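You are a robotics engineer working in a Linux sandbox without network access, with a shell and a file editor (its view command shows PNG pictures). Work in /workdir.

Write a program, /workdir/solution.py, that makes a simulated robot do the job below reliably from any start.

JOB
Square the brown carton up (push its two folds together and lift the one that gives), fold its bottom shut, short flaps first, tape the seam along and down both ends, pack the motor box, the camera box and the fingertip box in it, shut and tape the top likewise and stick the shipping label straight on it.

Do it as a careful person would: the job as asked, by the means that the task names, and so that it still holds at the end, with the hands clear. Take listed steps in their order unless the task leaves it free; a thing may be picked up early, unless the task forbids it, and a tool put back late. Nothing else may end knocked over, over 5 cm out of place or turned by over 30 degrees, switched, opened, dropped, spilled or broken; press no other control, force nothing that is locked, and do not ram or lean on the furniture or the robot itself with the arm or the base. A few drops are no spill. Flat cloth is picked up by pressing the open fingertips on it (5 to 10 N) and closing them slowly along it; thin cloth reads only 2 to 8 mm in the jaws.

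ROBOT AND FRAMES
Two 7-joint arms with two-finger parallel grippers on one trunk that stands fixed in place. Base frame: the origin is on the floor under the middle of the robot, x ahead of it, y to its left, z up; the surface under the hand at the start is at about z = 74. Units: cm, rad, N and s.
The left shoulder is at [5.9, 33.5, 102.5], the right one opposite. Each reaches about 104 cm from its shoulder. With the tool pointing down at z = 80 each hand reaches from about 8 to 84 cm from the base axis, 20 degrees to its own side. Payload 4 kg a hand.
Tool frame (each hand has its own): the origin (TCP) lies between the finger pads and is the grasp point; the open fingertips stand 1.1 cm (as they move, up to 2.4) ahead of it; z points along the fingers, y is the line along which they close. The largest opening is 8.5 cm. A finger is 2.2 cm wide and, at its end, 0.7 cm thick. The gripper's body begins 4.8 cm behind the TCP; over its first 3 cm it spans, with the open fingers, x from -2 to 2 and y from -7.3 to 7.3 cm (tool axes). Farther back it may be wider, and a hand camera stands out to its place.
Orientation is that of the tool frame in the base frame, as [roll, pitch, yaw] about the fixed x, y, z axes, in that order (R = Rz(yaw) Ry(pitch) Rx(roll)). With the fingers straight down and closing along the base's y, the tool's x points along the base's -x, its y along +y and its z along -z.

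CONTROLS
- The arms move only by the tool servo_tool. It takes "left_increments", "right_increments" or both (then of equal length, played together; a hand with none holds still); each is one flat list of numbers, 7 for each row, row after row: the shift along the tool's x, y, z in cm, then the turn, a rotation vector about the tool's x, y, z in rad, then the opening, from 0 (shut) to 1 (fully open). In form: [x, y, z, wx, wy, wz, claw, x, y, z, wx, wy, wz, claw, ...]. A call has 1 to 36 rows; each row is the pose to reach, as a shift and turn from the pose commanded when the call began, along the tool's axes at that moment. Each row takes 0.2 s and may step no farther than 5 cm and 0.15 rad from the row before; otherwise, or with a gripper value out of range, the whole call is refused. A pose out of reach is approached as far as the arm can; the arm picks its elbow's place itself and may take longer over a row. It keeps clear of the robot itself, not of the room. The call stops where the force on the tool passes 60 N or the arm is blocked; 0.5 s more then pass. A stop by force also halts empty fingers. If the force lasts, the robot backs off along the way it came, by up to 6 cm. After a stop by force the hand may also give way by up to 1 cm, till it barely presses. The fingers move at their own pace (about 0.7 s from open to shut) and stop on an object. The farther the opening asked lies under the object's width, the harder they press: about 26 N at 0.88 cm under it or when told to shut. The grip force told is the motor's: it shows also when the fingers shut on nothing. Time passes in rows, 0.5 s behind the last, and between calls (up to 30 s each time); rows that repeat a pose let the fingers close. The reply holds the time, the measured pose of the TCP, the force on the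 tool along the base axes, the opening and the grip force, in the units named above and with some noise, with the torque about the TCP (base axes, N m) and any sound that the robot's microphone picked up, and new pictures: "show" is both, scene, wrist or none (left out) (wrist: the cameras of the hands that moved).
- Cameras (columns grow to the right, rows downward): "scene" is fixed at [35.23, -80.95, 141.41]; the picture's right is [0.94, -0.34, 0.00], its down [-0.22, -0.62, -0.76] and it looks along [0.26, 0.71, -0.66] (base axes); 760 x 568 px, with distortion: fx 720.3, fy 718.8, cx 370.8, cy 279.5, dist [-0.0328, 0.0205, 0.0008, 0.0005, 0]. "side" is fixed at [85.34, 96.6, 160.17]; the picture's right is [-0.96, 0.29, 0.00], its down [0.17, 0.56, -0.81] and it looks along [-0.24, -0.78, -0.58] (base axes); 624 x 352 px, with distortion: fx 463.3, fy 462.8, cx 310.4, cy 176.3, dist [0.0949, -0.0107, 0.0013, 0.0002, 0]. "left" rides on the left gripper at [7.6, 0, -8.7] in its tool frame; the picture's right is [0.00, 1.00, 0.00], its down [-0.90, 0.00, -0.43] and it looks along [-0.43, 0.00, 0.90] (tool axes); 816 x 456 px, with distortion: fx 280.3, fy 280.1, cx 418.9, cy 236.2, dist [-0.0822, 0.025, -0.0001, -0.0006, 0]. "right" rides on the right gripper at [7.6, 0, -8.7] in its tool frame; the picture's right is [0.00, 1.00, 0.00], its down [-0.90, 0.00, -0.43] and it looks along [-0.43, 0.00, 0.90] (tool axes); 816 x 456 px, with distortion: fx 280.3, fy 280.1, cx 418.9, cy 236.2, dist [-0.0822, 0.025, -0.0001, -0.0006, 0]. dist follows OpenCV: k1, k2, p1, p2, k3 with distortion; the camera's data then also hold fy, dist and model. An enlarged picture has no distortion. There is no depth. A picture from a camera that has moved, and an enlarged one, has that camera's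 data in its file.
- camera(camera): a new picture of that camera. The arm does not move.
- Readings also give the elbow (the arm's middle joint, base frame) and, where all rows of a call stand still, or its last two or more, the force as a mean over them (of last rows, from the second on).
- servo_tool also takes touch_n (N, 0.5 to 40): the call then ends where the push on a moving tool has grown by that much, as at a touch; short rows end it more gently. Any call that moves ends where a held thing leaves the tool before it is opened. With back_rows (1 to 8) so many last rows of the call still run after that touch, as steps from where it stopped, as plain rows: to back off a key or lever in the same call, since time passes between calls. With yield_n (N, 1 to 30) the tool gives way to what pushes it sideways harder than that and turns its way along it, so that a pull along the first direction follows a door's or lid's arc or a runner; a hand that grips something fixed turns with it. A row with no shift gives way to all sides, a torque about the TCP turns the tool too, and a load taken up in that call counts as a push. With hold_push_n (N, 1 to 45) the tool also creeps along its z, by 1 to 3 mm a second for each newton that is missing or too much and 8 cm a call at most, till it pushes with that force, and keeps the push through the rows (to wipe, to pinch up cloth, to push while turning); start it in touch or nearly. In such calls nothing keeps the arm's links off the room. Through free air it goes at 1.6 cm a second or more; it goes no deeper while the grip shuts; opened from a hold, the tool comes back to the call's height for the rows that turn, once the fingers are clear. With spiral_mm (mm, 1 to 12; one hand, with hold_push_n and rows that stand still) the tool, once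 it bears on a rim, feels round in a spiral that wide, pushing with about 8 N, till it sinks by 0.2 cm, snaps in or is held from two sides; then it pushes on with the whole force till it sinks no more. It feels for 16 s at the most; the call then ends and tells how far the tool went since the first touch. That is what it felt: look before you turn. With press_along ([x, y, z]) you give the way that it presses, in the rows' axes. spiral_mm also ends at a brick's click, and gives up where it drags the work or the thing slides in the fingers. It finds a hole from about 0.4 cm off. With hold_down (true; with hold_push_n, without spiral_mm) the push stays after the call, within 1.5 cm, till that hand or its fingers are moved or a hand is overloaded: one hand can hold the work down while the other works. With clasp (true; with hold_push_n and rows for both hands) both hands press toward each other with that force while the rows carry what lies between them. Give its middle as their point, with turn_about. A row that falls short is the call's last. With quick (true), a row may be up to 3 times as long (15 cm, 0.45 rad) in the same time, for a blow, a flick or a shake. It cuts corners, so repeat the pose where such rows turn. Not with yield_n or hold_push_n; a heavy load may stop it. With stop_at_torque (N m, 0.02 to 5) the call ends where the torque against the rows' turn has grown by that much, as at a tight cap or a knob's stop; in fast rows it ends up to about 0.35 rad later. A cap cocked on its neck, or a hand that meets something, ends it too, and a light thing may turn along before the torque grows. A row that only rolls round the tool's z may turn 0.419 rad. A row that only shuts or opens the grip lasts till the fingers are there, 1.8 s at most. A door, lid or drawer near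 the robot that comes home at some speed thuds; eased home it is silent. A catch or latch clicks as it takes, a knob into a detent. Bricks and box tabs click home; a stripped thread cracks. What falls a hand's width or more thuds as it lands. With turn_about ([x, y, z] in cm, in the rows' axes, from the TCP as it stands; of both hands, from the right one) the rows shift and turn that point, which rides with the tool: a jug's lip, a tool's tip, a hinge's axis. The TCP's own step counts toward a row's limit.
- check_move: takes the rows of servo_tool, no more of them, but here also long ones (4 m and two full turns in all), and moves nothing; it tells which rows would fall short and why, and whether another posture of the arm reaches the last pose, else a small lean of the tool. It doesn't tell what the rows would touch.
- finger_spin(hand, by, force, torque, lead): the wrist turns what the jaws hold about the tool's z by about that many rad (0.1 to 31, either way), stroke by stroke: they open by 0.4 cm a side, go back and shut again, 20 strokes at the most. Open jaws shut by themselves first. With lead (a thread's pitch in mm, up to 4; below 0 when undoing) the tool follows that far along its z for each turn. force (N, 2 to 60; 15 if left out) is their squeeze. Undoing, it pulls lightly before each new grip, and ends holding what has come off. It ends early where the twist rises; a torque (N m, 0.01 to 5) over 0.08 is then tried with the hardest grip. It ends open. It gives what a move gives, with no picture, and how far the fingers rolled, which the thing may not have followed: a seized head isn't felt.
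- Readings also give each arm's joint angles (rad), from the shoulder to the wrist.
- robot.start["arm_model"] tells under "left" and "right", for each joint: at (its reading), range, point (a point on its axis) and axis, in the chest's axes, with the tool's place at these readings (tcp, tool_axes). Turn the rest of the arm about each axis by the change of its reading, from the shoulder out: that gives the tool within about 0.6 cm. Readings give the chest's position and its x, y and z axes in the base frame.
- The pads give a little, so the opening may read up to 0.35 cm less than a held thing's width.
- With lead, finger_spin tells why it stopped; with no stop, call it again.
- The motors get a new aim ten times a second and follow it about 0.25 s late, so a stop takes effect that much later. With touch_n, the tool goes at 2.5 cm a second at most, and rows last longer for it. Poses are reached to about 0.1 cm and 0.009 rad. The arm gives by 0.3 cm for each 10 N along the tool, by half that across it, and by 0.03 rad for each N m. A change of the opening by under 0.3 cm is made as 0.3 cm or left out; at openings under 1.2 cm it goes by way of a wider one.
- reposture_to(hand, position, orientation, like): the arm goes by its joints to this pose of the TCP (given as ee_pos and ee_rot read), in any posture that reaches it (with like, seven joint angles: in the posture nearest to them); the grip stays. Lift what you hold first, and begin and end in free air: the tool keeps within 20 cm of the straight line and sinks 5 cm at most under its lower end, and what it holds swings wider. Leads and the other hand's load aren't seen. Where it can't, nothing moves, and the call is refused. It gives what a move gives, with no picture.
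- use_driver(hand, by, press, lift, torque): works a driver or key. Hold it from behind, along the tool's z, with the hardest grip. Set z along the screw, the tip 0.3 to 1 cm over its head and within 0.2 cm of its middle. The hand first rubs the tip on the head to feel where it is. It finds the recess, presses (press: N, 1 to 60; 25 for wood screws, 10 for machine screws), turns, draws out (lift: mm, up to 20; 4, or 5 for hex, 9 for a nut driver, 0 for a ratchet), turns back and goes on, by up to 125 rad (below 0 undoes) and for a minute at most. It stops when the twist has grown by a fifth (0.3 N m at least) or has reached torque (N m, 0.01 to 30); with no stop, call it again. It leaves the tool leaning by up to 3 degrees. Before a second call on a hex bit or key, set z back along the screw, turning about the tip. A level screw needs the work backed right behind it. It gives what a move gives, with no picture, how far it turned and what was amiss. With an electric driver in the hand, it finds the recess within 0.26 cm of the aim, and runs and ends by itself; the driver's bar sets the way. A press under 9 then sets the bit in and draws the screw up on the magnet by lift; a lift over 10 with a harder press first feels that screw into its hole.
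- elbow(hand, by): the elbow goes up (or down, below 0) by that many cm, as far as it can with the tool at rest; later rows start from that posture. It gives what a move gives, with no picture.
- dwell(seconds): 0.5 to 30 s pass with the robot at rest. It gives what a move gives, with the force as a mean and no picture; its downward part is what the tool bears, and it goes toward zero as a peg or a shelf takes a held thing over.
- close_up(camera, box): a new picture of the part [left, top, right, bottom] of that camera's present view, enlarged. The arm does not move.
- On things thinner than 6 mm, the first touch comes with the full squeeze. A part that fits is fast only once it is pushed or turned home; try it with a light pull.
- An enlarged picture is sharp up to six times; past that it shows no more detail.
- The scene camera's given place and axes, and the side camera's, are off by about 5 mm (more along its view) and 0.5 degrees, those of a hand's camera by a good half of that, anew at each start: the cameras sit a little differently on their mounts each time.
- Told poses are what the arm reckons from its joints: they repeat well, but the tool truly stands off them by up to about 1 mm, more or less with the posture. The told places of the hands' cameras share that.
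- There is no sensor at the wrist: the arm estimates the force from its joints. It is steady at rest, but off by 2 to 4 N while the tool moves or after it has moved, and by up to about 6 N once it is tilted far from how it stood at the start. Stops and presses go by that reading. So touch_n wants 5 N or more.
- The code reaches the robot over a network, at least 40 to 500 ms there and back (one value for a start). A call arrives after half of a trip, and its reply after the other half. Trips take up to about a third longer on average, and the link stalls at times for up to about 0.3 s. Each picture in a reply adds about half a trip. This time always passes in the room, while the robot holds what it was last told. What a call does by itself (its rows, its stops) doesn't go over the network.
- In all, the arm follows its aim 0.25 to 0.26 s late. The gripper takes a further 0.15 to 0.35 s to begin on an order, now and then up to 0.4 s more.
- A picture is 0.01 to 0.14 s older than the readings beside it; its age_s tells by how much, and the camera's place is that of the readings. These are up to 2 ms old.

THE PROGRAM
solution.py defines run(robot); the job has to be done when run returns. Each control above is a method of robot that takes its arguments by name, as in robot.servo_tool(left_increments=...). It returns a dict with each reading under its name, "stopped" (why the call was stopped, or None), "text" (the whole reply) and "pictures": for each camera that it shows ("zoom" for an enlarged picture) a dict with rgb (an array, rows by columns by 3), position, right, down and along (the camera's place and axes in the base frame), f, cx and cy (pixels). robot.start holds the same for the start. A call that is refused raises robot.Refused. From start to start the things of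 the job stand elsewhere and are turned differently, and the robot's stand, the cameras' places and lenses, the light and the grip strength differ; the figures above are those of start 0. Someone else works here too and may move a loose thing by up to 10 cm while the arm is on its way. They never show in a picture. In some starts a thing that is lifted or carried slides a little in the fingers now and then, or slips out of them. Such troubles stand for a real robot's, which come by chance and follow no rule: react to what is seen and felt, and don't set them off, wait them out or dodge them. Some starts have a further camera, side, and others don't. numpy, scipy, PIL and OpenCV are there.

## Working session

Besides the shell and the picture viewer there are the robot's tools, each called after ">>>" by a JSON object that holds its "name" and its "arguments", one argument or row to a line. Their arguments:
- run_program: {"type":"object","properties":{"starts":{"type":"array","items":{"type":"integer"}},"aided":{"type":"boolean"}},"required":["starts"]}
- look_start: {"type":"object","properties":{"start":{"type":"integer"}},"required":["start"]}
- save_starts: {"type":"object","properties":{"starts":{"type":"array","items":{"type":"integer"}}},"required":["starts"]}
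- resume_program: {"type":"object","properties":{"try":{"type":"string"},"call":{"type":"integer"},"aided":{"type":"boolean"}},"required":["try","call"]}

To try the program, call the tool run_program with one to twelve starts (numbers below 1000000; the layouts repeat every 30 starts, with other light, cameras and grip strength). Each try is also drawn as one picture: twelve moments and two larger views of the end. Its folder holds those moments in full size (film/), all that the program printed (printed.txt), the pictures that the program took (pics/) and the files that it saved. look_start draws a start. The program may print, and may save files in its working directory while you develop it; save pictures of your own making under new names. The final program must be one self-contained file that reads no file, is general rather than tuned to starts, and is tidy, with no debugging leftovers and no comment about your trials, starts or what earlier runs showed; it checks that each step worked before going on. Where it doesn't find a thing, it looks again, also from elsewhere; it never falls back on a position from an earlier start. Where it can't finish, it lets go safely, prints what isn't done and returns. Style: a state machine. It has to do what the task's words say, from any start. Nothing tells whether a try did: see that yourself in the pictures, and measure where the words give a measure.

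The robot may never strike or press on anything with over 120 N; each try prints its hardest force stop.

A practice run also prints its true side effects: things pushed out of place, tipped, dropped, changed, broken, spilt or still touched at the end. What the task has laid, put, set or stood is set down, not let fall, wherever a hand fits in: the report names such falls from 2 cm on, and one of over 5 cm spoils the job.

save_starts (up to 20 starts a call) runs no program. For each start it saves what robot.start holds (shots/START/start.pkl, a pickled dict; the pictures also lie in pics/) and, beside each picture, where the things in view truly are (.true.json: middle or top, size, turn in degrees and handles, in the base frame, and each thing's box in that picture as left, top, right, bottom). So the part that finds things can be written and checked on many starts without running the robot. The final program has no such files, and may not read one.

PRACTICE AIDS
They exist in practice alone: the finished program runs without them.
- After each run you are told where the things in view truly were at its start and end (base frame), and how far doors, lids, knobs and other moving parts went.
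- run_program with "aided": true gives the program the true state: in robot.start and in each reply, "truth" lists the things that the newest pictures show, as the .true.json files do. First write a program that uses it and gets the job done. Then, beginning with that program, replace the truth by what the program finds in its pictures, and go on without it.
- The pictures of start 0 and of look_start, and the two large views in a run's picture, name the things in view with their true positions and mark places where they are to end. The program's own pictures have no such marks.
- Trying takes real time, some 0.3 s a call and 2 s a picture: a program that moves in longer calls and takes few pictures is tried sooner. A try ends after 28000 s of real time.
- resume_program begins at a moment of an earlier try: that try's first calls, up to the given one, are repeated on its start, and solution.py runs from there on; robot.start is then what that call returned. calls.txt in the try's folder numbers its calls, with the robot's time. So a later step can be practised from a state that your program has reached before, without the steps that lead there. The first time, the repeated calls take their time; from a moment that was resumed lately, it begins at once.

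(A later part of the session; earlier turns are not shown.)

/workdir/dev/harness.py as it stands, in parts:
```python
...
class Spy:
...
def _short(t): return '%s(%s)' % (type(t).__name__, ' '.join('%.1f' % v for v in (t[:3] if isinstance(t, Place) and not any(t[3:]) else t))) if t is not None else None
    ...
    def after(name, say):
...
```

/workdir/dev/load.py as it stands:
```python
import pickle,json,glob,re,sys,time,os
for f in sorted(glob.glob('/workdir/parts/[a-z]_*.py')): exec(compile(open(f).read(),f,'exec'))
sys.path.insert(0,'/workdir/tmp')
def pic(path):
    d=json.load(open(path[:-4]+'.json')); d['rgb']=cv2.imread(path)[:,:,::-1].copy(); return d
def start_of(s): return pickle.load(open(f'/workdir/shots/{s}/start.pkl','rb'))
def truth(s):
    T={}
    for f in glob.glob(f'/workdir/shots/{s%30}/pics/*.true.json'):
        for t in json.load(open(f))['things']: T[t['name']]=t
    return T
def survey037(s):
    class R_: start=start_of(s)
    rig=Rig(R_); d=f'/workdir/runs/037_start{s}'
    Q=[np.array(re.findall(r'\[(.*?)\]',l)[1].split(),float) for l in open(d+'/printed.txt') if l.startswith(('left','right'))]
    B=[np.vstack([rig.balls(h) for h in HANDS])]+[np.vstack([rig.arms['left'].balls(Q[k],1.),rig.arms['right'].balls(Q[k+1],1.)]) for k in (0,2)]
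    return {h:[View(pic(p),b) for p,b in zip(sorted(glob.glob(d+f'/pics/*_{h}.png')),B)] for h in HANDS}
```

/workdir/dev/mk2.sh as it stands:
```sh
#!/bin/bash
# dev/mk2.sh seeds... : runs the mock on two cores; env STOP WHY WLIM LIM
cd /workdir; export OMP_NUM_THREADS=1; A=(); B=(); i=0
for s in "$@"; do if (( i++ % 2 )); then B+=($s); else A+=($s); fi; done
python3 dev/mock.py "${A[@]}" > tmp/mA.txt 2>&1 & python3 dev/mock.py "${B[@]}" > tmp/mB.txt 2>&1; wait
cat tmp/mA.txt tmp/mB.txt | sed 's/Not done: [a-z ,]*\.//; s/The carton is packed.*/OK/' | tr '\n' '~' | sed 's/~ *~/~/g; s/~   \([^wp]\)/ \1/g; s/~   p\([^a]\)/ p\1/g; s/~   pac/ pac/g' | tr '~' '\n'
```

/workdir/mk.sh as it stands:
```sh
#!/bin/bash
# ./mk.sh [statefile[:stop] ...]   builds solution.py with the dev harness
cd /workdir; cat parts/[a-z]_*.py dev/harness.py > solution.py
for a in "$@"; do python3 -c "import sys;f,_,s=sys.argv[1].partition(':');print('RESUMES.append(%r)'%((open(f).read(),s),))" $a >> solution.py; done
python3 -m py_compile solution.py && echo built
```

```bash
cd /workdir; cat dev/mock.py; cat dev/harness.py; nproc
```

```text
# kinematic mock: plans everything on a layout, believing every step
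exec(open('/workdir/dev/load.py').read())
import traceback
class Refused(Exception): pass
class Mock:
    Refused=Refused
    def __init__(s,start):
        s.start=start; s.arms={h:Arm(start['arm_model'][h],np.array(start['chest position']),np.array(start['chest axes'])) for h in HANDS}
        s.q={h:np.array(start[h+'_joint angles']) for h in HANDS}; s.w={h:8.5 for h in HANDS}; s.cmd={h:s.fk(h) for h in HANDS}; s.t=0; s.calls=0; s.job=None; s.least=(99,); s.tracks={}
    def fk(s,h):
        p,R,_,_=s.arms[h].forward(s.q[h][None]); return p[0],R[0]
    def reply(s):
        r={'stopped':None,'text':'','clock':s.t}; s.calls+=1
        for h in HANDS:
            p,R=s.fk(h); r.update({h+'_ee_pos':p,h+'_ee_rot':Rotation.from_matrix(R).as_euler('xyz'),h+'_force':np.zeros(3),h+'_gripper_width':s.w[h],h+'_joint angles':s.q[h]})
        return r
    def servo_tool(s,left_increments=None,right_increments=None,**k):
        for h,inc in (('left',left_increments),('right',right_increments)):
            if inc is None: continue
            rows=np.array(inc).reshape(-1,7); p0,R0=s.cmd[h]; assert len(rows)<=36
            if np.linalg.norm(np.diff(np.vstack([np.zeros(3),rows[:,:3]]),axis=0),axis=1).max()>5: raise Refused('step')
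            for r in rows:
                p,R=p0+R0@r[:3],R0@Rotation.from_rotvec(r[3:6]).as_matrix()
                s.q[h]=s.arms[h].solve(p[None],R[None],s.q[h][None],2)[0][0]
            s.q[h]=s.arms[h].solve(p[None],R[None],s.q[h][None],2)[0][0]
            s.cmd[h]=p,R; s.w[h]=max(r[6]*8.5,s.job.jaw(h))
        s.t+=.8+.2*len(rows); return s.reply()
    def dwell(s,seconds): s.t+=seconds; return s.reply()
    def reposture_to(s,hand,position,orientation,like):
        s.t+=1.3+np.abs(np.array(like)-s.q[hand]).max()/.45
        if hand in s.job.held:
            P,R,_,_=s.arms[hand].forward(np.linspace(s.q[hand],like,9)); c=P+R@s.job.rig.load[hand][:,:3].mean(0); s.tracks.setdefault((s.job.held[hand].name,len(s.job.done),s.job.taped),[]).append(c)
        pass; s.q[hand]=np.array(like); s.cmd[hand]=s.fk(hand); return s.reply()
def layout(s):
    T=truth(s); P={}
    mt=next((T['masking tape']['centre'] for _ in [0] if 'masking tape' in T),None)
    if mt is None:
        mt={0:(63.5,32),1:(48.5,22),5:(58.5,22),14:(58.5,22),23:(68.5,22),19:(53.5,32)}[s%30]
    for n in BOXES: P[n]=Place(*T[n]['centre'][:2],T[n]['yaw'])
    L=T['shipping label']; P['label']=P['feeder']=Place(*L['centre'][:2],L['yaw']+90)
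    P['gun']=Place(mt[0]-7.6,mt[1]-86.6,10); P['tape roll']=Place(*mt[:2],0)
    C=T['brown carton']; yaw=C['yaw']+90; c=np.array(C['centre'])-yawed(yaw)[:,1]*9.1
    return P,Carton(c[0],c[1],yaw,0,FLAT,0,0,0,0,False),mt
class MockJob(Job):
    def __init__(s,robot,seed,verbose):
        super().__init__(robot); s.seed=seed; robot.job=s; s.log=[]; s.verbose=verbose; s.state=None; s.want=None
    def jaw(s,h):
        n=(s.held[h].name if h in s.held else None) or (s.want if s.want and s.want[0]==h else (0,None))[1]
        return {None:0,'gun':2,'label':.04,**{k:v[1] for k,v in BOXES.items()}}[n]
    def survey(s):
        global from_above,search
        s.places,s.carton,mt=layout(s.seed); g=s.places['gun']; rg=np.random.default_rng(s.seed)
        front=g.x-22; leaflet=Place(g.x+19.3+(0 if s.seed<30 else rg.uniform(0,5)),g.y+31.6+(0 if s.seed<30 else rg.uniform(-8,8)),0)
        while s.carton.gaps([s.carton[:3]],bench_of(front,leaflet).blocks)[0][0]<.3: leaflet=leaflet._replace(x=leaflet.x+.5)
        s.bench=bench_of(front,leaflet); s.gun_home=g; s.places['pen pot']=Place(g.x+1.4,g.y-17,0)
        s.rig.play({h:[above(s.rig.aim[h],max(0,107-s.rig.aim[h].p[2]))] for h in HANDS})
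        return 'place_flat'
    def snap(s,*a,**k): return None
    def watch(s,*g,**k):
        s.look({h:sights(s.carton.centre,s.carton.yaw+SIDE[h]*105,52,42) for h in HANDS if h not in s.held}); return []
    def make_sure(s,*a): pass
    def confirm(s,*h,**k): pass
    def see(s,n,v): return True
    def measure_grip(s): return True
    def bear(s,*a): return 0
    def lies_inside(s,n,v): s.packed[n]=s.places.pop(n); s.finished('pack the '+n); return True
    def pick(s,h,n,*a):
        s.want=(h,n); super().pick(h,n,*a); s.want=None
    def fetch_gun(s):
        s.want=('right','gun'); r=super().fetch_gun(); s.want=None; return r
    def take_label(s):
        s.want=('left','label'); r=super().take_label(); s.want=None; return r
if __name__=='__main__': tape_shows=lambda *a:True; short_flap_angle=lambda *a:95
if __name__=="__main__": as_tape_tells=lambda v,c:c
if __name__=='__main__': label_on=lambda v,c:Place(0,0,c.yaw+90)
def instrument(job):
    begin=job.rig.begin; travel=job.rig.travel
    def tr(hand,plan,blocks):
        if len(plan.path)>1:
            st=[f.name for f in traceback.extract_stack() if f.name in Job.__dict__ and f.name not in('run','start','carry','pick')]
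            job.log.append('%s.%s%d:%.1f'%(st[-1],hand[0],plan.index,plan.cost))
        return travel(hand,plan,blocks)
    job.rig.travel=tr
    st=job.station
    def station(roll,*w):
        n=len(_N); c=st(roll,*w); job.log.append('@%d(%.0f,%.0f,%.0f)%s'%(roll,c.x,c.y,c.yaw,[round(float(x)) if x<99 else 99 for x in _N[n:]])); return c
    job.station=station
_N=[]; _co=cost_of
def cost_of(*p):
    _N.append(_co(*p)); return _N[-1]
_rate=Rig.rate
def rate_why(rig,hand,options,blocks,load=NO_LOAD,beside=None,tried=24):
    P=_rate(rig,hand,options,blocks,load,beside,tried)
    who=[f.name for f in traceback.extract_stack() if f.name in Job.__dict__][-1:]
    W=os.environ.get('WHY')
    if W and who and who[0] in W.split(',') and (not P or P[0].cost>float(os.environ.get('WLIM',5))):
        arm=rig.arms[hand]; dense=[path[:1]+[pose for a,b in zip(path,path[1:]) for pose in between(a,b,3)] for _,path in options]
        p,R,op=(np.array([[pose[f] for pose in path] for path in dense],float) for f in range(3))
        index,Q=arm.follow(p,R,np.arange(len(options)),rig.posture(hand))
        reach=np.linalg.norm(p-R[...,2]*31-arm.shoulder,axis=-1)
        if not len(index): print('   why',who,hand,'no IK; reach',reach.min(1).max().round(),reach.max(1).min().round()); return P
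        B=arm.balls(Q,op[index],load); g=rig.room(hand,B,blocks); gb=np.min([gap_to_balls(B[:,k],beside) for k in range(0,B.shape[1],3)],0)-.3 if beside is not None else np.full(len(g),99)
        k=(crowding(np.minimum(g.min(1),gb),3)+arm.strain(Q).max(1)).argmin(); st=g[k].argmin()
        G=np.array([gap_to_blocks(B[k,st][:,None],[b]) for b in blocks]); bi,ba=np.unravel_index(G.argmin(),G.shape)
        print('   why',who,hand,'cost',P and round(P[0].cost,1),'opt',index[k],'gap %.1f step %.1f'%(g[k,st],st/3),'block %.1f'%G.min(),blocks[bi].centre.round(),(2*blocks[bi].half).round(),'ball',ba,B[k,st,ba].round(),'beside %.1f strain %.1f'%(gb[k],arm.strain(Q[k]).max()),'reach %.0f-%.0f'%(reach[index[k]].min(),reach[index[k]].max()), Q[k][arm.strain(Q[k]).argmax()].round(1))
    return P
Rig.rate=rate_why
_pair=Rig.pair
def pair_why(plans):
    try: return _pair(plans)
    except Trouble: b=None
    who=[f.name for f in traceback.extract_stack() if f.name in Job.__dict__][-1:]
    if b is None and who[0] in os.environ.get('WHY','').split(',') and all(plans.values()):
        g,l,r=max(((gap_to_balls(l.balls,r.balls).min(),l,r) for l,r in product(*(varied(plans[h]) for h in HANDS))),key=lambda t:t[0])
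        k=gap_to_balls(l.balls,r.balls).argmin(); d=np.linalg.norm(l.balls[k,:,None,:3]-r.balls[k,None,:,:3],axis=-1)-l.balls[k,:,None,3]-r.balls[k,None,:,3]
        i,j=np.unravel_index(d.argmin(),d.shape); print('   pair',who,'gap %.1f step %.1f'%(g,k/3),'opts',l.index,r.index,'costs %.1f %.1f'%(l.cost,r.cost),'balls',i,j,l.balls[k,i].round())
    raise Trouble('pair')
Rig.pair=staticmethod(pair_why)
if __name__=='__main__':
    lim=float(os.environ.get('LIM',0))
    for seed in map(int,sys.argv[1:]):
        t=time.time(); m=Mock(start_of(seed%30)); job=MockJob(m,seed,0); instrument(job); print('==',seed,end=' ')
        job.troubles=type('T',(Counter,),{'__missing__':lambda s,k:9})()
        if os.environ.get('STOP'): setattr(job,os.environ['STOP'],lambda:None)
        job.run()
        print('  ',' '.join(l for l in job.log if l[0]=='@' or float(l.split(':')[1])>lim)); os.environ.get('TRACK') and print('   tr',' '.join('%s:z%.0f,x%.0f,y%.0f,L%.0f'%(k[0][:3],c[:,2].max(),c[:,0].min()-job.bench.front,c[:,1].min()-job.gun_home.y,np.linalg.norm(np.diff(c,axis=0),axis=1).sum()) for k,v in m.tracks.items() for c in [np.vstack(v)])); print('   sim %.0f s, %d calls, cpu %.0f'%(m.t,m.calls,time.time()-t),flush=True)


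# ---- dev harness
import sys, traceback, time
RESUMES = []
_LOG = []
def print(*a):
    _LOG.append(' '.join(str(x) for x in a))
    with open('log.txt', 'a') as f: f.write(_LOG[-1] + '\n')
def _r(x, n=1): return np.round(np.array(x, float), n).tolist()
class Spy:
    def __init__(s, robot, n=0):
        s.r, s.start, s.Refused, s.n, s.truth, s.pics, s.clock = robot, dict(robot.start), robot.Refused, n, {}, 0, 0
        s.job, s.left, s.rng = None, dict(INJECT), np.random.default_rng(int(abs(sum(robot.start['left_ee_pos']) * 1000)) + SALT)
    def inject(s, name, k, r, who):
        for h, held in (s.job.held.items() if s.job and name in ('servo_tool', 'reposture_to') else ()):
            kind = 'box' if held.name in BOXES else held.name
            if r['stopped'] or not (h + '_increments' in k or k.get('hand') == h) or 'touch_n' in k or s.left.get(kind, 0) < 1 or r[h + '_gripper_width'] > held.width + .3: continue
            state, line = who[-1].split(':')
            if state == 'back_off' or state == 'tape' and int(line) > 23 or kind == 'gun' and (s.job.grip.side or s.job.grip.camera > 0): continue
            if s.rng.random() < {'gun': .085, 'box': .11}[kind]:
                s.left[kind] -= 1
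                s.r.servo_tool(**{h + '_increments': [0, 0, 0, 0, 0, 0, .9] * 4}); r = dict(s.r.servo_tool(**{h + '_increments': [0, 0, 0, 0, 0, 0, 0] * 3})); s.n += 2
                r['stopped'] = 'INJECTED: the held thing left the tool'; print('inject', held.name, who[-1], _r(r[h + '_ee_pos'], 0))
        return r
    def __getattr__(s, name):
        def call(**k):
            who = [f.name + ':%d' % (f.lineno - getattr(Job, f.name).__code__.co_firstlineno) for f in traceback.extract_stack() if f.name in _STATES]
            try: r = getattr(s.r, name)(**k)
            except s.Refused as e:
                print('   REFUSED', name, str(e)[:60], k.get('hand'), _r(k.get('like', []), 2)); raise
            r = s.inject(name, k, r, who)
            s.n += 1; s.clock = r.get('clock', s.clock)
            for t in r.get('truth') or []: s.truth[t['name']] = t
            if 'left_joint angles' in r and name != 'camera':
                with open('q.txt', 'a') as f: f.write(repr((s.n, name, _r(r['left_joint angles'], 3), _r(r['right_joint angles'], 3))) + '\n')
            if name == 'camera':
                s.pics += 1; print('  #%d pic%d %s' % (s.n, s.pics, k['camera']))
            else:
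                hs = [h for h in HANDS if h + '_increments' in k or k.get('hand') == h]
                heard = [l for l in r['text'].split('\n') if l.startswith('heard')]
                print('  #%d %.0fs %s %s' % (s.n, r['clock'], who[-1] if who else '', 'S' if name == 'servo_tool' else name[:4]),
                      *['%s%s F%s w%.2f' % (h[0], _r(r[h + '_ee_pos']), _r(r[h + '_force'], 0), r[h + '_gripper_width']) for h in hs],
                      *heard, ('STOP ' + r['stopped'][:150]) if r['stopped'] else '')
            return r
        return call
_STATES = {'survey', 'place_flat', 'open_up', 'square', 'turn', 'fold_short', 'fold_bottom', 'fold_top', 'fetch_gun', 'tape', 'return_gun', 'check_tape',
           'pack', 'stow', 'take_label', 'lay_label', 'press_label', 'carry', 'pick', 'set_down', 'pull_free', 'back_off', 'let_go', 'watch', 'look_for', 'look_round'}
_STATES = {n for n in _STATES if hasattr(Job, n)}
_MAIN = _STATES - {'carry', 'pick', 'set_down', 'pull_free', 'back_off', 'let_go', 'watch', 'look_for', 'look_round'}
def _short(t): return '%s(%s)' % (type(t).__name__, ' '.join('%.1f' % v for v in (t[:3] if isinstance(t, Place) and not any(t[3:]) else t))) if t is not None else None
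def _truth_carton(spy):
    T = spy.truth; out = []
    for n, t in T.items():
        if n.startswith('brown carton ') and 'now' in t: out.append(''.join(w[0] for w in n.split()[2:]) + ':%.0f' % t['now'])
    c = [np.array(T[n]['centre']) for n in ('brown carton', 'brown carton back wall') if n in T]
    return (_r(np.mean(c, 0)) if len(c) == 2 else '?'), _r(T['brown carton']['yaw'] + 90) if 'brown carton' in T else '', ' '.join(sorted(out))
def _hook(job, spy):
    np.set_printoptions(precision=6, threshold=10 ** 6, linewidth=10 ** 6)
    def wrap_state(name):
        f = getattr(job, name)
        def g(*a, **k):
            if sys._getframe(1).f_code.co_name == 'run':
                st = {k_: v for k_, v in job.__dict__.items() if k_ != 'rig' and not callable(v)}
                st['visits'] = Counter(st['visits']); st['visits'][name] -= 1
                rig = dict(aim=job.rig.aim, load=job.rig.load, reading={k_: v for k_, v in job.rig.reading.items() if k_ not in ('pictures', 'truth', 'text', 'arm_model')})
                open('state_%03d_%s.txt' % (spy.n, name), 'w').write(repr(dict(job=st, rig=rig, n=spy.n, state=name, start={k_: spy.start[k_] for k_ in ('arm_model', 'chest position', 'chest axes')})))
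                print('== %s  call %d  t %.0f  cpu %.0f' % (name, spy.n, spy.clock, time.process_time()))
            return f(*a, **k)
        setattr(job, name, g)
    for name in _MAIN: wrap_state(name)
    def after(name, say):
        f = getattr(job, name, None)
        def g(*a, **k):
            spy.truth = {} if name == 'watch' else spy.truth
            try: r = f(*a, **k)
            except Trouble:
                print('  >', name, 'TROUBLE', say(None, *a)); raise
            print('  >', name, say(r, *a)); return r
        if f: setattr(job, name, g)
    names = {'gun': 'red tape gun', 'label': 'shipping label'}
    def seen(r, n, *a):
        t = spy.truth.get(names.get(n, n))
        return '%s %s %s true %s' % (n, r, _short(job.places.get(n) or job.packed.get(n)), t and (_r(t['centre']), t['yaw']))
    after('watch', lambda r, *a: '%s true %s' % (_short(job.carton), _truth_carton(spy)))
    after('see', seen); after('see_fallen', seen); after('gun_grip_at', lambda r, *a: r and _short(r[0])); after('lies_inside', seen)
    after('station', lambda r, *a: _short(r)); after('measure_grip', lambda r, *a: '%s %s' % (r, _short(job.grip)))
    after('confirm', lambda r, *a: '')
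    fit, agree = Match.fit, Match.agreement
    def agreement(m, state):
        a = agree(m, state)
        if sys._getframe(1).f_code.co_name not in ('measure_grip', 'find_fallen_gun', '<genexpr>'): print('  > agreement %.2f %s' % (a, _short(state)))
        return a
    Match.agreement = agreement
    travel = job.rig.travel
    def tr(hand, plan, blocks):
        if len(plan.path) > 1: print('  > plan %s #%d cost %.1f' % (hand, plan.index, plan.cost))
        return travel(hand, plan, blocks)
    job.rig.travel = tr
    for fn in _WATCHED:
        def wrapf(f, fn=fn):
            def g(*a, **k):
                r = f(*a, **k); print('  >', fn, _r(r, 2) if isinstance(r, np.ndarray) else r.front if isinstance(r, Bench) else _short(r) if isinstance(r, tuple) else r); return r
            return g
        if fn in globals(): globals()[fn] = wrapf(globals()[fn])
    snap = job.snap
    def sn(*a, **k):
        v = snap(*a, **k); np.save('balls_%03d.npy' % spy.pics, v.robot_balls); return v
    job.snap = sn
_WATCHED = ('tape_contrasts', 'label_on', 'find_bench', 'find_flat_carton', 'tape_shows')
def run(robot):
    spy = Spy(robot); state = 'survey'
    RESUME, stop_at = bool(RESUMES), STOP_AT
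    if RESUME:
        names = {**globals(), 'array': lambda x, shape=None, dtype=float: np.array(x, dtype).reshape(shape or np.shape(x)), 'float64': np.float64, 'nan': np.nan}
        S, stop_at = min(((eval(text, names), stop) for text, stop in RESUMES), key=lambda e: abs(e[0]['rig']['reading']['clock'] - robot.start['clock'])); spy.n = S['n']; state = S['state']
        spy.start = {**S['rig']['reading'], **S['start']}
    job = spy.job = Job(spy)
    if RESUME:
        job.__dict__.update(S['job']); job.rig.aim, job.rig.load = S['rig']['aim'], S['rig']['load']; job.troubles = Counter()
        job.held = {h: Held(n, 2.2, None) if isinstance(n, str) else n for h, n in job.held.items()}; job.gun_home = job.gun_home or job.places['gun']
        job.places.setdefault('pen pot', Place(job.gun_home.x + 1.4, job.gun_home.y - 17, 0))
    _hook(job, spy)
    if stop_at:
        def stop(): raise SystemExit
        setattr(job, stop_at, stop)
    try: job.run(state)
    except SystemExit: print('stopped for dev')
    except Exception: print(traceback.format_exc())
    sys.stdout.write('\n'.join([l[:110] for l in _LOG if not l.startswith((' ', '=='))][-5:])[-420:] + '\n')
STOP_AT = None
INJECT, SALT = {}, 0
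2
```

```bash
cd /workdir; sed -i 's/^    def measure_grip(s): return True/    def measure_grip(s): return True\n    def measure_pinch(s): return s.grip/' dev/mock.py; cat dev/load.py; time LIM=6 dev/mk2.sh 17 19
```

```text
import pickle,json,glob,re,sys,time,os
for f in sorted(glob.glob('/workdir/parts/[a-z]_*.py')): exec(compile(open(f).read(),f,'exec'))
sys.path.insert(0,'/workdir/tmp')
def pic(path):
    d=json.load(open(path[:-4]+'.json')); d['rgb']=cv2.imread(path)[:,:,::-1].copy(); return d
def start_of(s): return pickle.load(open(f'/workdir/shots/{s}/start.pkl','rb'))
def truth(s):
    T={}
    for f in glob.glob(f'/workdir/shots/{s%30}/pics/*.true.json'):
        for t in json.load(open(f))['things']: T[t['name']]=t
    return T
def survey037(s):
    class R_: start=start_of(s)
    rig=Rig(R_); d=f'/workdir/runs/037_start{s}'
    Q=[np.array(re.findall(r'\[(.*?)\]',l)[1].split(),float) for l in open(d+'/printed.txt') if l.startswith(('left','right'))]
    B=[np.vstack([rig.balls(h) for h in HANDS])]+[np.vstack([rig.arms['left'].balls(Q[k],1.),rig.arms['right'].balls(Q[k+1],1.)]) for k in (0,2)]
    return {h:[View(pic(p),b) for p,b in zip(sorted(glob.glob(d+f'/pics/*_{h}.png')),B)] for h in HANDS}
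== 17 OK @90(48,-18,18)[12] @0(46,-20,7)[6] @-90(48,-18,18)[21] sim 885 s, 335 calls, cpu 59
== 19 OK @90(46,-24,18)[18, 14] @0(44,-26,0)[9, 6] @-90(46,-16,13)[24, 99, 23, 24, 99, 99, 99, 34] sim 906 s, 359 calls, cpu 101
real	1m41.400s
user	2m34.606s
sys	0m3.276s
```

```bash
cd /workdir; sed -n 150,407p parts/b_arm.py
```

```text
        return reply

    def width(self, hand):
        return self.reading[hand + "_gripper_width"]

    def force(self, hand):
        return np.array(self.reading[hand + "_force"], float)

    def posture(self, hand):
        return np.array(self.reading[hand + "_joint angles"], float)

    def pose(self, hand):
        return Pose(np.array(self.reading[hand + "_ee_pos"], float), Rotation.from_euler("xyz", self.reading[hand + "_ee_rot"]).as_matrix(),
                    float(np.clip(self.width(hand) / STROKE, 0, 1)))

    def balls(self, hand, load=NO_LOAD):
        return self.arms[hand].balls(self.posture(hand), self.pose(hand).opening, load)

    def resync(self, hand):
        self.aim[hand] = opened(self.pose(hand), self.aim[hand].opening)

    def move(self, paths, cm=4.0, rad=0.14, rest=0, **options):
        """Plays paths of equally many poses, {hand: poses}, together. Returns why it ended early, or None."""
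        rows = {hand: [self.aim[hand]] for hand in paths}
        for poses in zip(*paths.values()):
            count = max(steps_between(rows[hand][-1], pose, cm, rad) for hand, pose in zip(paths, poses))
            for hand, pose in zip(paths, poses):
                rows[hand] += between(rows[hand][-1], pose, count)
        rows = {hand: poses[1:] + poses[-1:] * rest for hand, poses in rows.items()}
        for first in range(0, len(next(iter(rows.values()))), 36):
            part = {hand: poses[first:first + 36] for hand, poses in rows.items()}
            increments = {hand + "_increments": self.increments(self.aim[hand], poses) for hand, poses in part.items()}
            stopped = self.note(self.robot.servo_tool(**increments, **options))["stopped"]
            for hand, poses in part.items():
                self.aim[hand], pose = poses[-1], self.pose(hand)
                give = 0.6 + 0.1 * np.linalg.norm(self.force(hand))
                if not stopped and steps_between(pose, poses[-1], give, 0.06 + give / 15) > 1:
                    stopped = f"the {hand} hand fell short"
            if stopped:
                for hand in HANDS:
                    self.resync(hand)
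                return stopped
        return None

    @staticmethod
    def increments(start, poses):
        return [float(value) for pose in poses for value in (
            *(pose.p - start.p) @ start.R, *turn_between(start.R, pose.R) @ start.R, np.clip(pose.opening, 0, 1))]

    def play(self, paths, **options):
        """Like move, for paths that must be played to their end."""
        stopped = self.move(paths, **options)
        if stopped:
            raise Trouble(stopped)

    def release(self, paths, **options):
        """Like play, but goes on after the stop that is reported when something leaves the jaws, or seems to."""
        for _ in range(2):
            stopped = self.move(paths, **options)
            if not stopped or "left the tool" not in stopped:
                break
        if stopped:
            raise Trouble(stopped)

    def wait(self, seconds):
        self.note(self.robot.dwell(seconds=seconds))

    def grip(self, hand, opening):
        self.move({hand: [opened(self.aim[hand], opening)]}, rest=2)
        return self.width(hand)

    # Planning

    def room(self, hand, balls, blocks):
        """The gap between an arm and the blocks, the table, and the two columns."""
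        gap = np.minimum(gap_to_blocks(balls, blocks), (balls[..., FINGERS:, 2] - balls[..., FINGERS:, 3]).min(-1) - TABLE + 0.8)
        gap = np.minimum(gap, gap_to_balls(balls[..., FINGERS:, :], self.arms[OTHER[hand]].column) - 1.5)
        return np.minimum(gap, gap_to_balls(balls[..., FINGERS:-10, :], self.arms[hand].column) - 1.5)

    def rate(self, hand, options, blocks, load=NO_LOAD, beside=None, tried=24):
        """Plans for options (cost, path) with equally many poses: one for each posture that can follow, best first.

        beside holds balls that the other arm takes up meanwhile.
        """
        arm = self.arms[hand]
        dense = [path[:1] + [pose for a, b in zip(path, path[1:]) for pose in between(a, b, 3)] for _, path in options]
        p, R, opening = (np.array([[pose[field] for pose in path] for path in dense], float) for field in range(3))
        costs = np.array([cost for cost, _ in options], float)
        reach = np.linalg.norm(p - R[..., 2] * WRIST - arm.shoulder, axis=-1)
        rough = (costs + crowding(gap_to_blocks(hand_balls(p, R, opening), blocks).min(1), 3)
                 + np.maximum(reach.max(1) - 70, 0) + np.maximum(27 - reach.min(1), 0))
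        if beside is not None:
            rough += crowding(gap_to_balls(hand_balls(p[:, -1], R[:, -1], opening[:, -1]), beside), 3)
        index, postures = arm.follow(p, R, np.argsort(rough)[:tried], self.posture(hand))
        if not len(index):
            return []
        balls = arm.balls(postures, opening[index], load)
        gap = self.room(hand, balls, blocks).min(1)
        if beside is not None:
            gap = np.minimum(gap, np.min([gap_to_balls(balls[:, step], beside) for step in range(0, balls.shape[1], 3)], 0) - 0.3)
        travel = np.abs(postures[:, 0] - self.posture(hand)).sum(1) * (LOADED if len(self.load[hand]) else EMPTY)
        total = costs[index] + crowding(gap, 3) + arm.strain(postures).max(1) + travel
        return [Plan(total[k], index[k], options[index[k]][1], postures[k], balls[k]) for k in np.argsort(total) if gap[k] > 0]

    def plan(self, hand, options, blocks, **more):
        plans = self.rate(hand, options, blocks, **more)
        if not plans:
            raise Trouble(f"the {hand} arm has no way to do it")
        return plans[0]

    @staticmethod
    def pair(plans):
        """The best two plans, one for each hand, that keep the arms apart when they are played together."""
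        least, best = np.inf, None
        for right in varied(plans["right"]):
            lefts = [left for left in plans["left"][:150] if left.cost + right.cost < least]
            if lefts:
                gaps = gap_to_balls(np.array([left.balls[::-2] for left in lefts]), right.balls[::-2]).min(1)
                costs = [left.cost for left in lefts] + crowding(gaps - 1, 4) + np.where(gaps > 0.3, 0, np.inf)
                if costs.min() + right.cost < least:
                    least, best = costs.min() + right.cost, {"left": lefts[costs.argmin()]._replace(cost=costs.min()), "right": right}
        if best is None:
            raise Trouble("the two arms have no way to do it")
        return best

    def plan_both(self, options, blocks, **more):
        return self.pair({hand: self.rate(hand, options[hand], blocks, self.load[hand], **more) for hand in HANDS})

    # Travelling

    def route(self, hand, goal, blocks):
        """Postures that lead by straight joint motions to a goal posture, well clear of everything; or None.

        A load is taken the short and low way.
        """
        arm, start, load = self.arms[hand], self.posture(hand), self.load[hand]
        other, shares = self.balls(OTHER[hand], self.load[OTHER[hand]]), np.linspace(0, 1, 12)[:, None]

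        def gaps(balls):
            return np.minimum(self.room(hand, balls, blocks), gap_to_balls(balls[..., FINGERS::2, :], other[FINGERS::2]) - 1.5)

        def best_of(vias):
            count = len(vias)
            stops = np.concatenate([np.tile(start, (count, 1, 1)), np.clip(vias, arm.low + 0.1, arm.high - 0.1), np.tile(goal, (count, 1, 1))], 1)
            legs = np.diff(stops, axis=1)
            balls = arm.balls((stops[:, :3, None] + legs[:, :, None] * shares).reshape(count, -1, 7), self.pose(hand).opening, load)
            gap = gaps(balls)
            cost = np.abs(legs).max(2).sum(1) + 2 * np.maximum(4 - gap, 0).mean(1) + 1000 * (gap.min(1) < least)
            if len(load):
                track = balls[:, :, len(HAND_BALLS):len(HAND_BALLS) + len(load), :3].mean(2)
                cost += np.linalg.norm(np.diff(track, axis=1), axis=2).sum(1) / 12 + track[..., 2].max(1) / 8
            return stops[cost.argmin()] if cost.min() < 1000 else None

        least = min(2.0, gaps(arm.balls(np.array([start, goal]), self.pose(hand).opening, load)).min() - 0.3)
        thirds = np.linspace(start, goal, 4)
        if not len(load) and best_of(thirds[None, 1:3]) is not None:
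            return [start, goal]
        tcp, tool, _, _ = arm.forward(thirds)
        arches = [arm.solve(p + Z * height, tool[rows], thirds[rows], 8)[0] for height in (0, 6, 12, 20)
                  for p, rows in ((tcp[[0, 3]], [0, 3]), (np.linspace(tcp[0], tcp[3], 4)[1:3], [1, 2]))]
        for spread, count in ((0.1, 40), (0.3, 100), (0.6, 200), (0.4, 300), (0.8, 300), (1.1, 300)):
            vias = start + (goal - start) * np.sort(self.random.uniform(-0.1, 1.1, (count, 2, 1)), 1)
            vias += self.random.normal(size=(count, 1, 7)) * spread + self.random.normal(size=(count, 2, 7)) * spread / 3
            best = best_of(np.vstack([vias, arches]))
            if best is not None:
                for nudge in (0.25, 0.15, 0.1, 0.05) if len(load) else ():
                    best = best_of(np.vstack([best[None, 1:3], best[1:3] + self.random.normal(size=(80, 2, 7)) * nudge]))
                return list(best)
        return None

    def swing(self, hand, start, goal, depth=0):
        """One straight joint motion, in pieces where the tool would bow too far for a single call."""
        tcp, tool, _, _ = self.arms[hand].forward(np.linspace(start, goal, 9))
        bow = np.linalg.norm(tcp - np.linspace(tcp[0], tcp[-1], 9), axis=1).max()
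        if depth >= 3 or (bow < 16 and tcp[:, 2].min() > min(tcp[0, 2], tcp[-1, 2]) - 3.5):
            try:
                stopped = self.note(self.robot.reposture_to(hand=hand, position=tcp[-1].tolist(), like=goal.tolist(),
                                                            orientation=Rotation.from_matrix(tool[-1]).as_euler("xyz").tolist()))["stopped"]
                self.resync(hand)
                if stopped:
                    raise Trouble(stopped)
                return
            except self.robot.Refused as refusal:
                if depth >= 3:
                    raise Trouble(str(refusal))
        self.swing(hand, start, (start + goal) / 2, depth + 1)
        self.swing(hand, (start + goal) / 2, goal, depth + 1)

    def travel(self, hand, plan, blocks):
        """Brings a hand to the start of its plan; False if the way is barred."""
        stops = self.route(hand, plan.postures[0], blocks)
        for start, goal in zip(stops or [], (stops or [])[1:]):
            if np.abs(goal - start).max() > 0.02:
                self.swing(hand, start, goal)
        return stops is not None

    def park(self, hand, blocks):
        """Takes an arm out of the other's way, to its own side."""
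        options = [(0, [Pose(np.array([x, SIDE[hand] * 46.0, 112]), aimed(-Z, yawed(turn) @ X), self.aim[hand].opening)])
                   for x in (36, 42) for turn in range(0, 360, 90)]
        if not self.travel(hand, self.plan(hand, options, blocks, load=self.load[hand]), blocks):
            raise Trouble(f"the {hand} arm cannot get out of the way")

    def begin(self, plans, blocks, settle=True):
        """Brings the hands to the starts of their plans, {hand: plan}; an arm that is in the way yields."""
        def hindered(hand):
            needed = plans[hand].balls[:1] if len(plans) > 1 else plans[hand].balls
            return gap_to_balls(needed, self.balls(OTHER[hand], self.load[OTHER[hand]])).min() < 4

        waiting = sorted(plans, key=hindered)
        for hand in waiting:
            yields = hand == waiting[0]
            if yields and hindered(hand) or not self.travel(hand, plans[hand], blocks):
                if yields:
                    self.park(OTHER[hand], blocks)
                if not self.travel(hand, plans[hand], blocks):
                    raise Trouble(f"the {hand} arm finds no way there")
        if settle:
            self.play({hand: plan.path[:1] for hand, plan in plans.items()})


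def varied(plans, each=4, most=12):
    """The best plans, with only a few postures for each option."""
    counts, kept = {}, []
    for plan in plans:
        counts[plan.index] = counts.get(plan.index, 0) + 1
        if counts[plan.index] <= each:
            kept.append(plan)
    return kept[:most]


def onward(plan, laters):
    """The cost of a plan that takes a load up, together with the best of some plans that the load may be carried to."""
    return plan.cost + min((later.cost + LOADED * np.abs(later.postures[0] - plan.postures[-1]).sum() for later in laters), default=np.inf)


def cost_of(*planners):
    """The summed cost of the plans that some functions make, each as a dict; endless if one finds no way."""
    try:
        return sum(plan.cost for planner in planners for plan in planner().values())
    except Trouble:
        return np.inf


def best_place(places, rough, cost_at, tries, good):
    """The least cost of some places and its row. They are tried by their rough costs, till one is good enough."""
    rough, spurned, best = np.array(rough), np.zeros(len(places)), (np.inf, None)
    for tried in range(min(3 * tries, len(places))):
        row = (rough + spurned).argmin()
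        if rough[row] + good / 2 > best[0] or (tried >= tries and best[0] < 2 * good):
            break
        cost = cost_at(places[row])
        best = min(best, (rough[row] + cost, row), key=lambda pair: pair[0])
        if cost < good:
            break
        spurned += 2 * np.exp(-(((places - places[row]) / [4, 5, 8, 3][:places.shape[1]]) ** 2).sum(1))
        spurned[row] = np.inf
    return best
```

```bash
cd /workdir; python3 - <<'E'
s=open('dev/harness.py').read()
if 'measure_pinch' not in s:
    s=s.replace("    after('confirm', lambda r, *a: '')\n","    after('confirm', lambda r, *a: '')\n    after('measure_pinch', lambda r, *a: _short(r))\n")
open('dev/harness.py','w').write(s)
E
./mk.sh; rm -rf parts_061; cp -r parts parts_061
```

```text
built
```

>>> {"name": "run_program", "arguments": {
  "starts": [317,319,320,322,325,326,308,313,312,300,303,304]
}}

```text
start 317: the program ran to its end; ended at 1067 s after 457 calls; force stops 0; side effects: none; picture: runs/061_start317/film.png
truly, at the start (base frame, cm): brown carton middle [47.5, -15.9, 74.2], turned -90.0 degrees; motor box middle [34.8, 15.4, 76.0], turned -173.0 degrees; brown carton inside top [43.0, -15.9, 83.4], turned -90.0 degrees; camera box middle [37.1, 24.5, 75.7], turned 124.0 degrees; fingertip box middle [47.4, 11.3, 75.5], turned -44.0 degrees; shipping label middle [59.0, 8.0, 81.5], turned -90.0 degrees; brown carton left wall middle [47.5, -14.0, 74.9], turned to 2.0 degrees (shut 90.0, open 0.0); brown carton left top flap middle [56.8, -14.0, 74.9], turned to 0.0 degrees (shut 90.0, open 0.0); brown carton front top flap middle [57.2, -15.9, 74.2], turned to 0.0 degrees (shut 90.0, open 0.0); brown carton back wall middle [47.5, -34.1, 75.2],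 turned to 178.0 degrees (shut 90.0, open 0.0); brown carton left bottom flap middle [38.2, -14.0, 74.9], turned to 0.0 degrees (shut 90.0, open 0.0); brown carton front bottom flap middle [37.8, -15.9, 74.2], turned to 0.0 degrees (shut 90.0, open 0.0); brown carton back top flap middle [57.2, -34.1, 75.2], turned to 0.0 degrees (shut 90.0, open 0.0); brown carton right wall middle [47.5, -36.0, 74.5], turned to 2.0 degrees (shut 90.0, open 0.0); brown carton right top flap middle [56.8, -36.0, 74.5], turned to -0.0 degrees (shut 90.0, open 0.0); label feeder middle [61.6, 8.0, 77.7], turned -90.0 degrees
truly, at the end (base frame, cm): brown carton middle [57.3, -15.4, 79.2], turned -74.0 degrees; motor box middle [51.6, -13.8, 76.7], turned -164.0 degrees; brown carton inside top [48.4, -17.9, 74.8], turned -74.0 degrees; camera box middle [43.3, -16.1, 76.5], turned 15.0 degrees; fingertip box middle [47.4, -21.8, 76.2], turned -165.0 degrees; shipping label middle [52.1, -17.2, 84.5], turned -164.0 degrees; brown carton right top flap middle [50.1, -24.6, 83.9], turned to 89.9 degrees (shut 90.0, open 0.0); brown carton right wall middle [51.5, -29.0, 79.2], turned to 87.9 degrees (shut 90.0, open 0.0); brown carton back top flap middle [44.1, -19.8, 84.3], turned to 90.1 degrees (shut 90.0, open 0.0); red tape gun middle [50.9, -59.7, 76.9], turned 10.0 degrees; brown carton back wall middle [39.6, -21.1, 79.2], turned to 92.1 degrees (shut 90.0, open 0.0); brown carton front top flap middle [52.9, -16.7, 84.3], turned to 90.2 degrees (shut 90.0, open 0.0); brown carton left top flap middle [46.9, -11.9, 83.9], turned to 89.9 degrees (shut 90.0, open 0.0); masking tape middle [58.5, 27.0, 75.2], turned -90.0 degrees
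truly, parts that move: brown carton left wall turns from 90 (shut) to 0 (open) degrees: 2 at the start, 2 to 135 on the way, 87.9 at the end; brown carton left top flap turns from 90 (shut) to 0 (open) degrees: 0 at the start, 0 to 113.3 on the way, 89.9 at the end; brown carton front top flap turns from 90 (shut) to 0 (open) degrees: 0 at the start, 0 to 90.3 on the way, 90.2 at the end; brown carton back wall turns from 90 (shut) to 0 (open) degrees: 178 at the start, 45 to 178 on the way, 92.1 at the end; brown carton left bottom flap turns from 90 (shut) to 0 (open) degrees: 0 at the start, 0 to 157.2 on the way, 89.7 at the end; brown carton front bottom flap turns from 90 (shut) to 0 (open) degrees: 0 at the start, -0.1 to 90.3 on the way, 90 at the end; brown carton back top flap turns from 90 (shut) to 0 (open) degrees: 0 at the start, -0.4 to 90.3 on the way, 90.1 at the end; brown carton right wall turns from 90 (shut) to 0 (open) degrees: 2 at the start, 2 to 135 on the way, 87.9 at the end
The carton is packed, taped and labelled.

start 319: the program ran to its end; ended at 1262 s after 530 calls; force stops 0; side effects: none; picture: runs/061_start319/film.png
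truly, at the start (base frame, cm): brown carton middle [42.1, -11.9, 74.2], turned -80.0 degrees; motor box middle [33.7, 23.0, 76.0], turned 0.0 degrees; brown carton inside top [37.7, -12.7, 83.4], turned -80.0 degrees; camera box middle [36.1, 5.2, 75.7], turned -113.0 degrees; fingertip box middle [43.4, 16.2, 75.5], turned 57.0 degrees; shipping label middle [53.8, 11.5, 81.5], turned -77.0 degrees; brown carton back top flap middle [54.7, -28.2, 75.2], turned to 0.0 degrees (shut 90.0, open 0.0); brown carton left top flap middle [51.0, -8.5, 74.9], turned to 0.0 degrees (shut 90.0, open 0.0); brown carton front top flap middle [51.7, -10.3, 74.2], turned to 0.0 degrees (shut 90.0, open 0.0); brown carton back wall middle [45.2, -29.9, 75.2], turned to 178.0 degrees (shut 90.0, open 0.0); brown carton left wall middle [41.8, -10.1, 74.9], turned to 2.0 degrees (shut 90.0, open 0.0); brown carton right top flap middle [54.7, -30.2, 74.5], turned to -0.0 degrees (shut 90.0, open 0.0); label feeder middle [56.3, 12.1, 77.7], turned -77.0 degrees; brown carton right wall middle [45.5, -31.8, 74.5], turned to 2.0 degrees (shut 90.0, open 0.0); leaflet middle [77.1, -23.3, 87.3], turned -86.0 degrees; brown carton left bottom flap middle [32.6, -11.6, 74.9], turned to 0.0 degrees (shut 90.0, open 0.0)
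truly, at the end (base frame, cm): brown carton middle [55.9, -13.3, 79.2], turned -74.0 degrees; motor box middle [50.1, -11.5, 76.7], turned 16.0 degrees; brown carton inside top [47.0, -15.9, 74.8], turned -74.0 degrees; camera box middle [42.3, -13.8, 76.5], turned -165.0 degrees; fingertip box middle [46.3, -19.5, 76.2], turned 15.0 degrees; shipping label middle [50.3, -14.7, 84.5], turned -164.0 degrees; red tape gun middle [46.1, -54.7, 76.9], turned 10.0 degrees; brown carton right top flap middle [48.8, -22.2, 83.9], turned to 90.0 degrees (shut 90.0, open 0.0); brown carton right wall middle [50.1, -26.7, 79.2], turned to 89.7 degrees (shut 90.0, open 0.0); brown carton back top flap middle [42.5, -17.2, 84.3], turned to 90.1 degrees (shut 90.0, open 0.0); masking tape middle [53.5, 32.0, 75.2], turned -90.0 degrees; brown carton front top flap middle [51.5, -14.6, 84.3], turned to 90.2 degrees (shut 90.0, open 0.0); brown carton back wall middle [38.1, -18.5, 79.2], turned to 90.3 degrees (shut 90.0, open 0.0); pen pot middle [47.5, -72.0, 78.9], turned -90.0 degrees
truly, parts that move: brown carton back top flap turns from 90 (shut) to 0 (open) degrees: 0 at the start, 0 to 90.5 on the way, 90.1 at the end; brown carton left top flap turns from 90 (shut) to 0 (open) degrees: 0 at the start, 0 to 113.1 on the way, 90 at the end; brown carton front top flap turns from 90 (shut) to 0 (open) degrees: 0 at the start, -0.2 to 90.3 on the way, 90.2 at the end; brown carton back wall turns from 90 (shut) to 0 (open) degrees: 178 at the start, 45 to 178 on the way, 90.3 at the end; brown carton left wall turns from 90 (shut) to 0 (open) degrees: 2 at the start, 2 to 135 on the way, 89.7 at the end; brown carton right top flap turns from 90 (shut) to 0 (open) degrees: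 -0 at the start, -0 to 113.4 on the way, 90 at the end; brown carton right wall turns from 90 (shut) to 0 (open) degrees: 2 at the start, 2 to 135 on the way, 89.7 at the end; brown carton left bottom flap turns from 90 (shut) to 0 (open) degrees: 0 at the start, 0 to 160.2 on the way, 89.7 at the end
fold_top: stopped in row 8 (right hand): the held thing left the tool; the commanded pose is now the measured 
The carton is packed, taped and labelled.

start 320: the program ran to its end; ended at 1066 s after 464 calls; force stops 0; side effects: none; picture: runs/061_start320/film.png
truly, at the start (base frame, cm): brown carton middle [48.6, -19.6, 74.2], turned -92.0 degrees; motor box middle [37.1, 8.0, 76.0], turned -82.0 degrees; brown carton inside top [44.1, -19.4, 83.4], turned -92.0 degrees; camera box middle [50.1, 12.0, 75.7], turned -98.0 degrees; fingertip box middle [52.5, 1.1, 75.5], turned -172.0 degrees; shipping label middle [65.0, -0.4, 81.5], turned -112.0 degrees; masking tape middle [63.5, 22.0, 75.2], turned -90.0 degrees; brown carton back wall middle [48.0, -37.7, 75.2], turned to 178.0 degrees (shut 90.0, open 0.0); brown carton right wall middle [47.9, -39.7, 74.5], turned to 2.0 degrees (shut 90.0, open 0.0); brown carton back top flap middle [57.7, -38.0, 75.2], turned to 0.0 degrees (shut 90.0, open 0.0); brown carton back bottom flap middle [38.3, -37.4, 75.2], turned to 0.0 degrees (shut 90.0, open 0.0); brown carton right top flap middle [57.2, -39.9, 74.5], turned to -0.0 degrees (shut 90.0, open 0.0); label feeder middle [67.4, -1.4, 77.7], turned -112.0 degrees; brown carton right bottom flap middle [38.7, -39.4, 74.5], turned to -0.0 degrees (shut 90.0, open 0.0); brown carton left wall middle [48.6, -17.6, 74.9], turned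 to 2.0 degrees (shut 90.0, open 0.0); brown carton front top flap middle [58.3, -19.9, 74.2], turned to 0.0 degrees (shut 90.0, open 0.0)
truly, at the end (base frame, cm): brown carton middle [57.6, -19.6, 79.2], turned -75.0 degrees; motor box middle [51.5, -17.7, 76.7], turned -167.0 degrees; brown carton inside top [48.6, -22.0, 74.8], turned -75.0 degrees; camera box middle [43.5, -20.0, 76.5], turned 15.0 degrees; fingertip box middle [47.6, -26.0, 76.2], turned -165.0 degrees; shipping label middle [52.3, -21.2, 84.5], turned -164.0 degrees; brown carton right top flap middle [50.3, -28.6, 83.9], turned to 89.9 degrees (shut 90.0, open 0.0); brown carton back top flap middle [44.2, -23.7, 84.3], turned to 90.1 degrees (shut 90.0, open 0.0); brown carton right wall middle [51.6, -33.0, 79.2], turned to 88.5 degrees (shut 90.0, open 0.0); brown carton back wall middle [39.8, -24.9, 79.2], turned to 91.5 degrees (shut 90.0, open 0.0); brown carton front top flap middle [53.1, -20.8, 84.3], turned to 90.2 degrees (shut 90.0, open 0.0); brown carton left top flap middle [47.1, -15.9, 83.9], turned to 89.9 degrees (shut 90.0, open 0.0); red tape gun middle [56.1, -64.7, 76.9], turned 9.0 degrees; brown carton back bottom flap middle [44.2, -23.7, 74.2], turned to 90.0 degrees (shut 90.0, open 0.0)
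truly, parts that move: brown carton back wall turns from 90 (shut) to 0 (open) degrees: 178 at the start, 45 to 178 on the way, 91.5 at the end; brown carton right wall turns from 90 (shut) to 0 (open) degrees: 2 at the start, 2 to 135 on the way, 88.5 at the end; brown carton back top flap turns from 90 (shut) to 0 (open) degrees: 0 at the start, -0.6 to 90.4 on the way, 90.1 at the end; brown carton back bottom flap turns from 90 (shut) to 0 (open) degrees: 0 at the start, 0 to 90.5 on the way, 90 at the end; brown carton right top flap turns from 90 (shut) to 0 (open) degrees: -0 at the start, -0 to 113.1 on the way, 89.9 at the end; brown carton right bottom flap turns from 90 (shut) to 0 (open) degrees: -0 at the start, -0 to 161.2 on the way, 89.7 at the end; brown carton left wall turns from 90 (shut) to 0 (open) degrees: 2 at the start, 2 to 135 on the way, 88.5 at the end; brown carton front top flap turns from 90 (shut) to 0 (open) degrees: 0 at the start, -0.3 to 90.3 on the way, 90.2 at the end
The carton is packed, taped and labelled.

start 322: the program ran to its end; ended at 1060 s after 468 calls; force stops 0; side effects: none; picture: runs/061_start322/film.png
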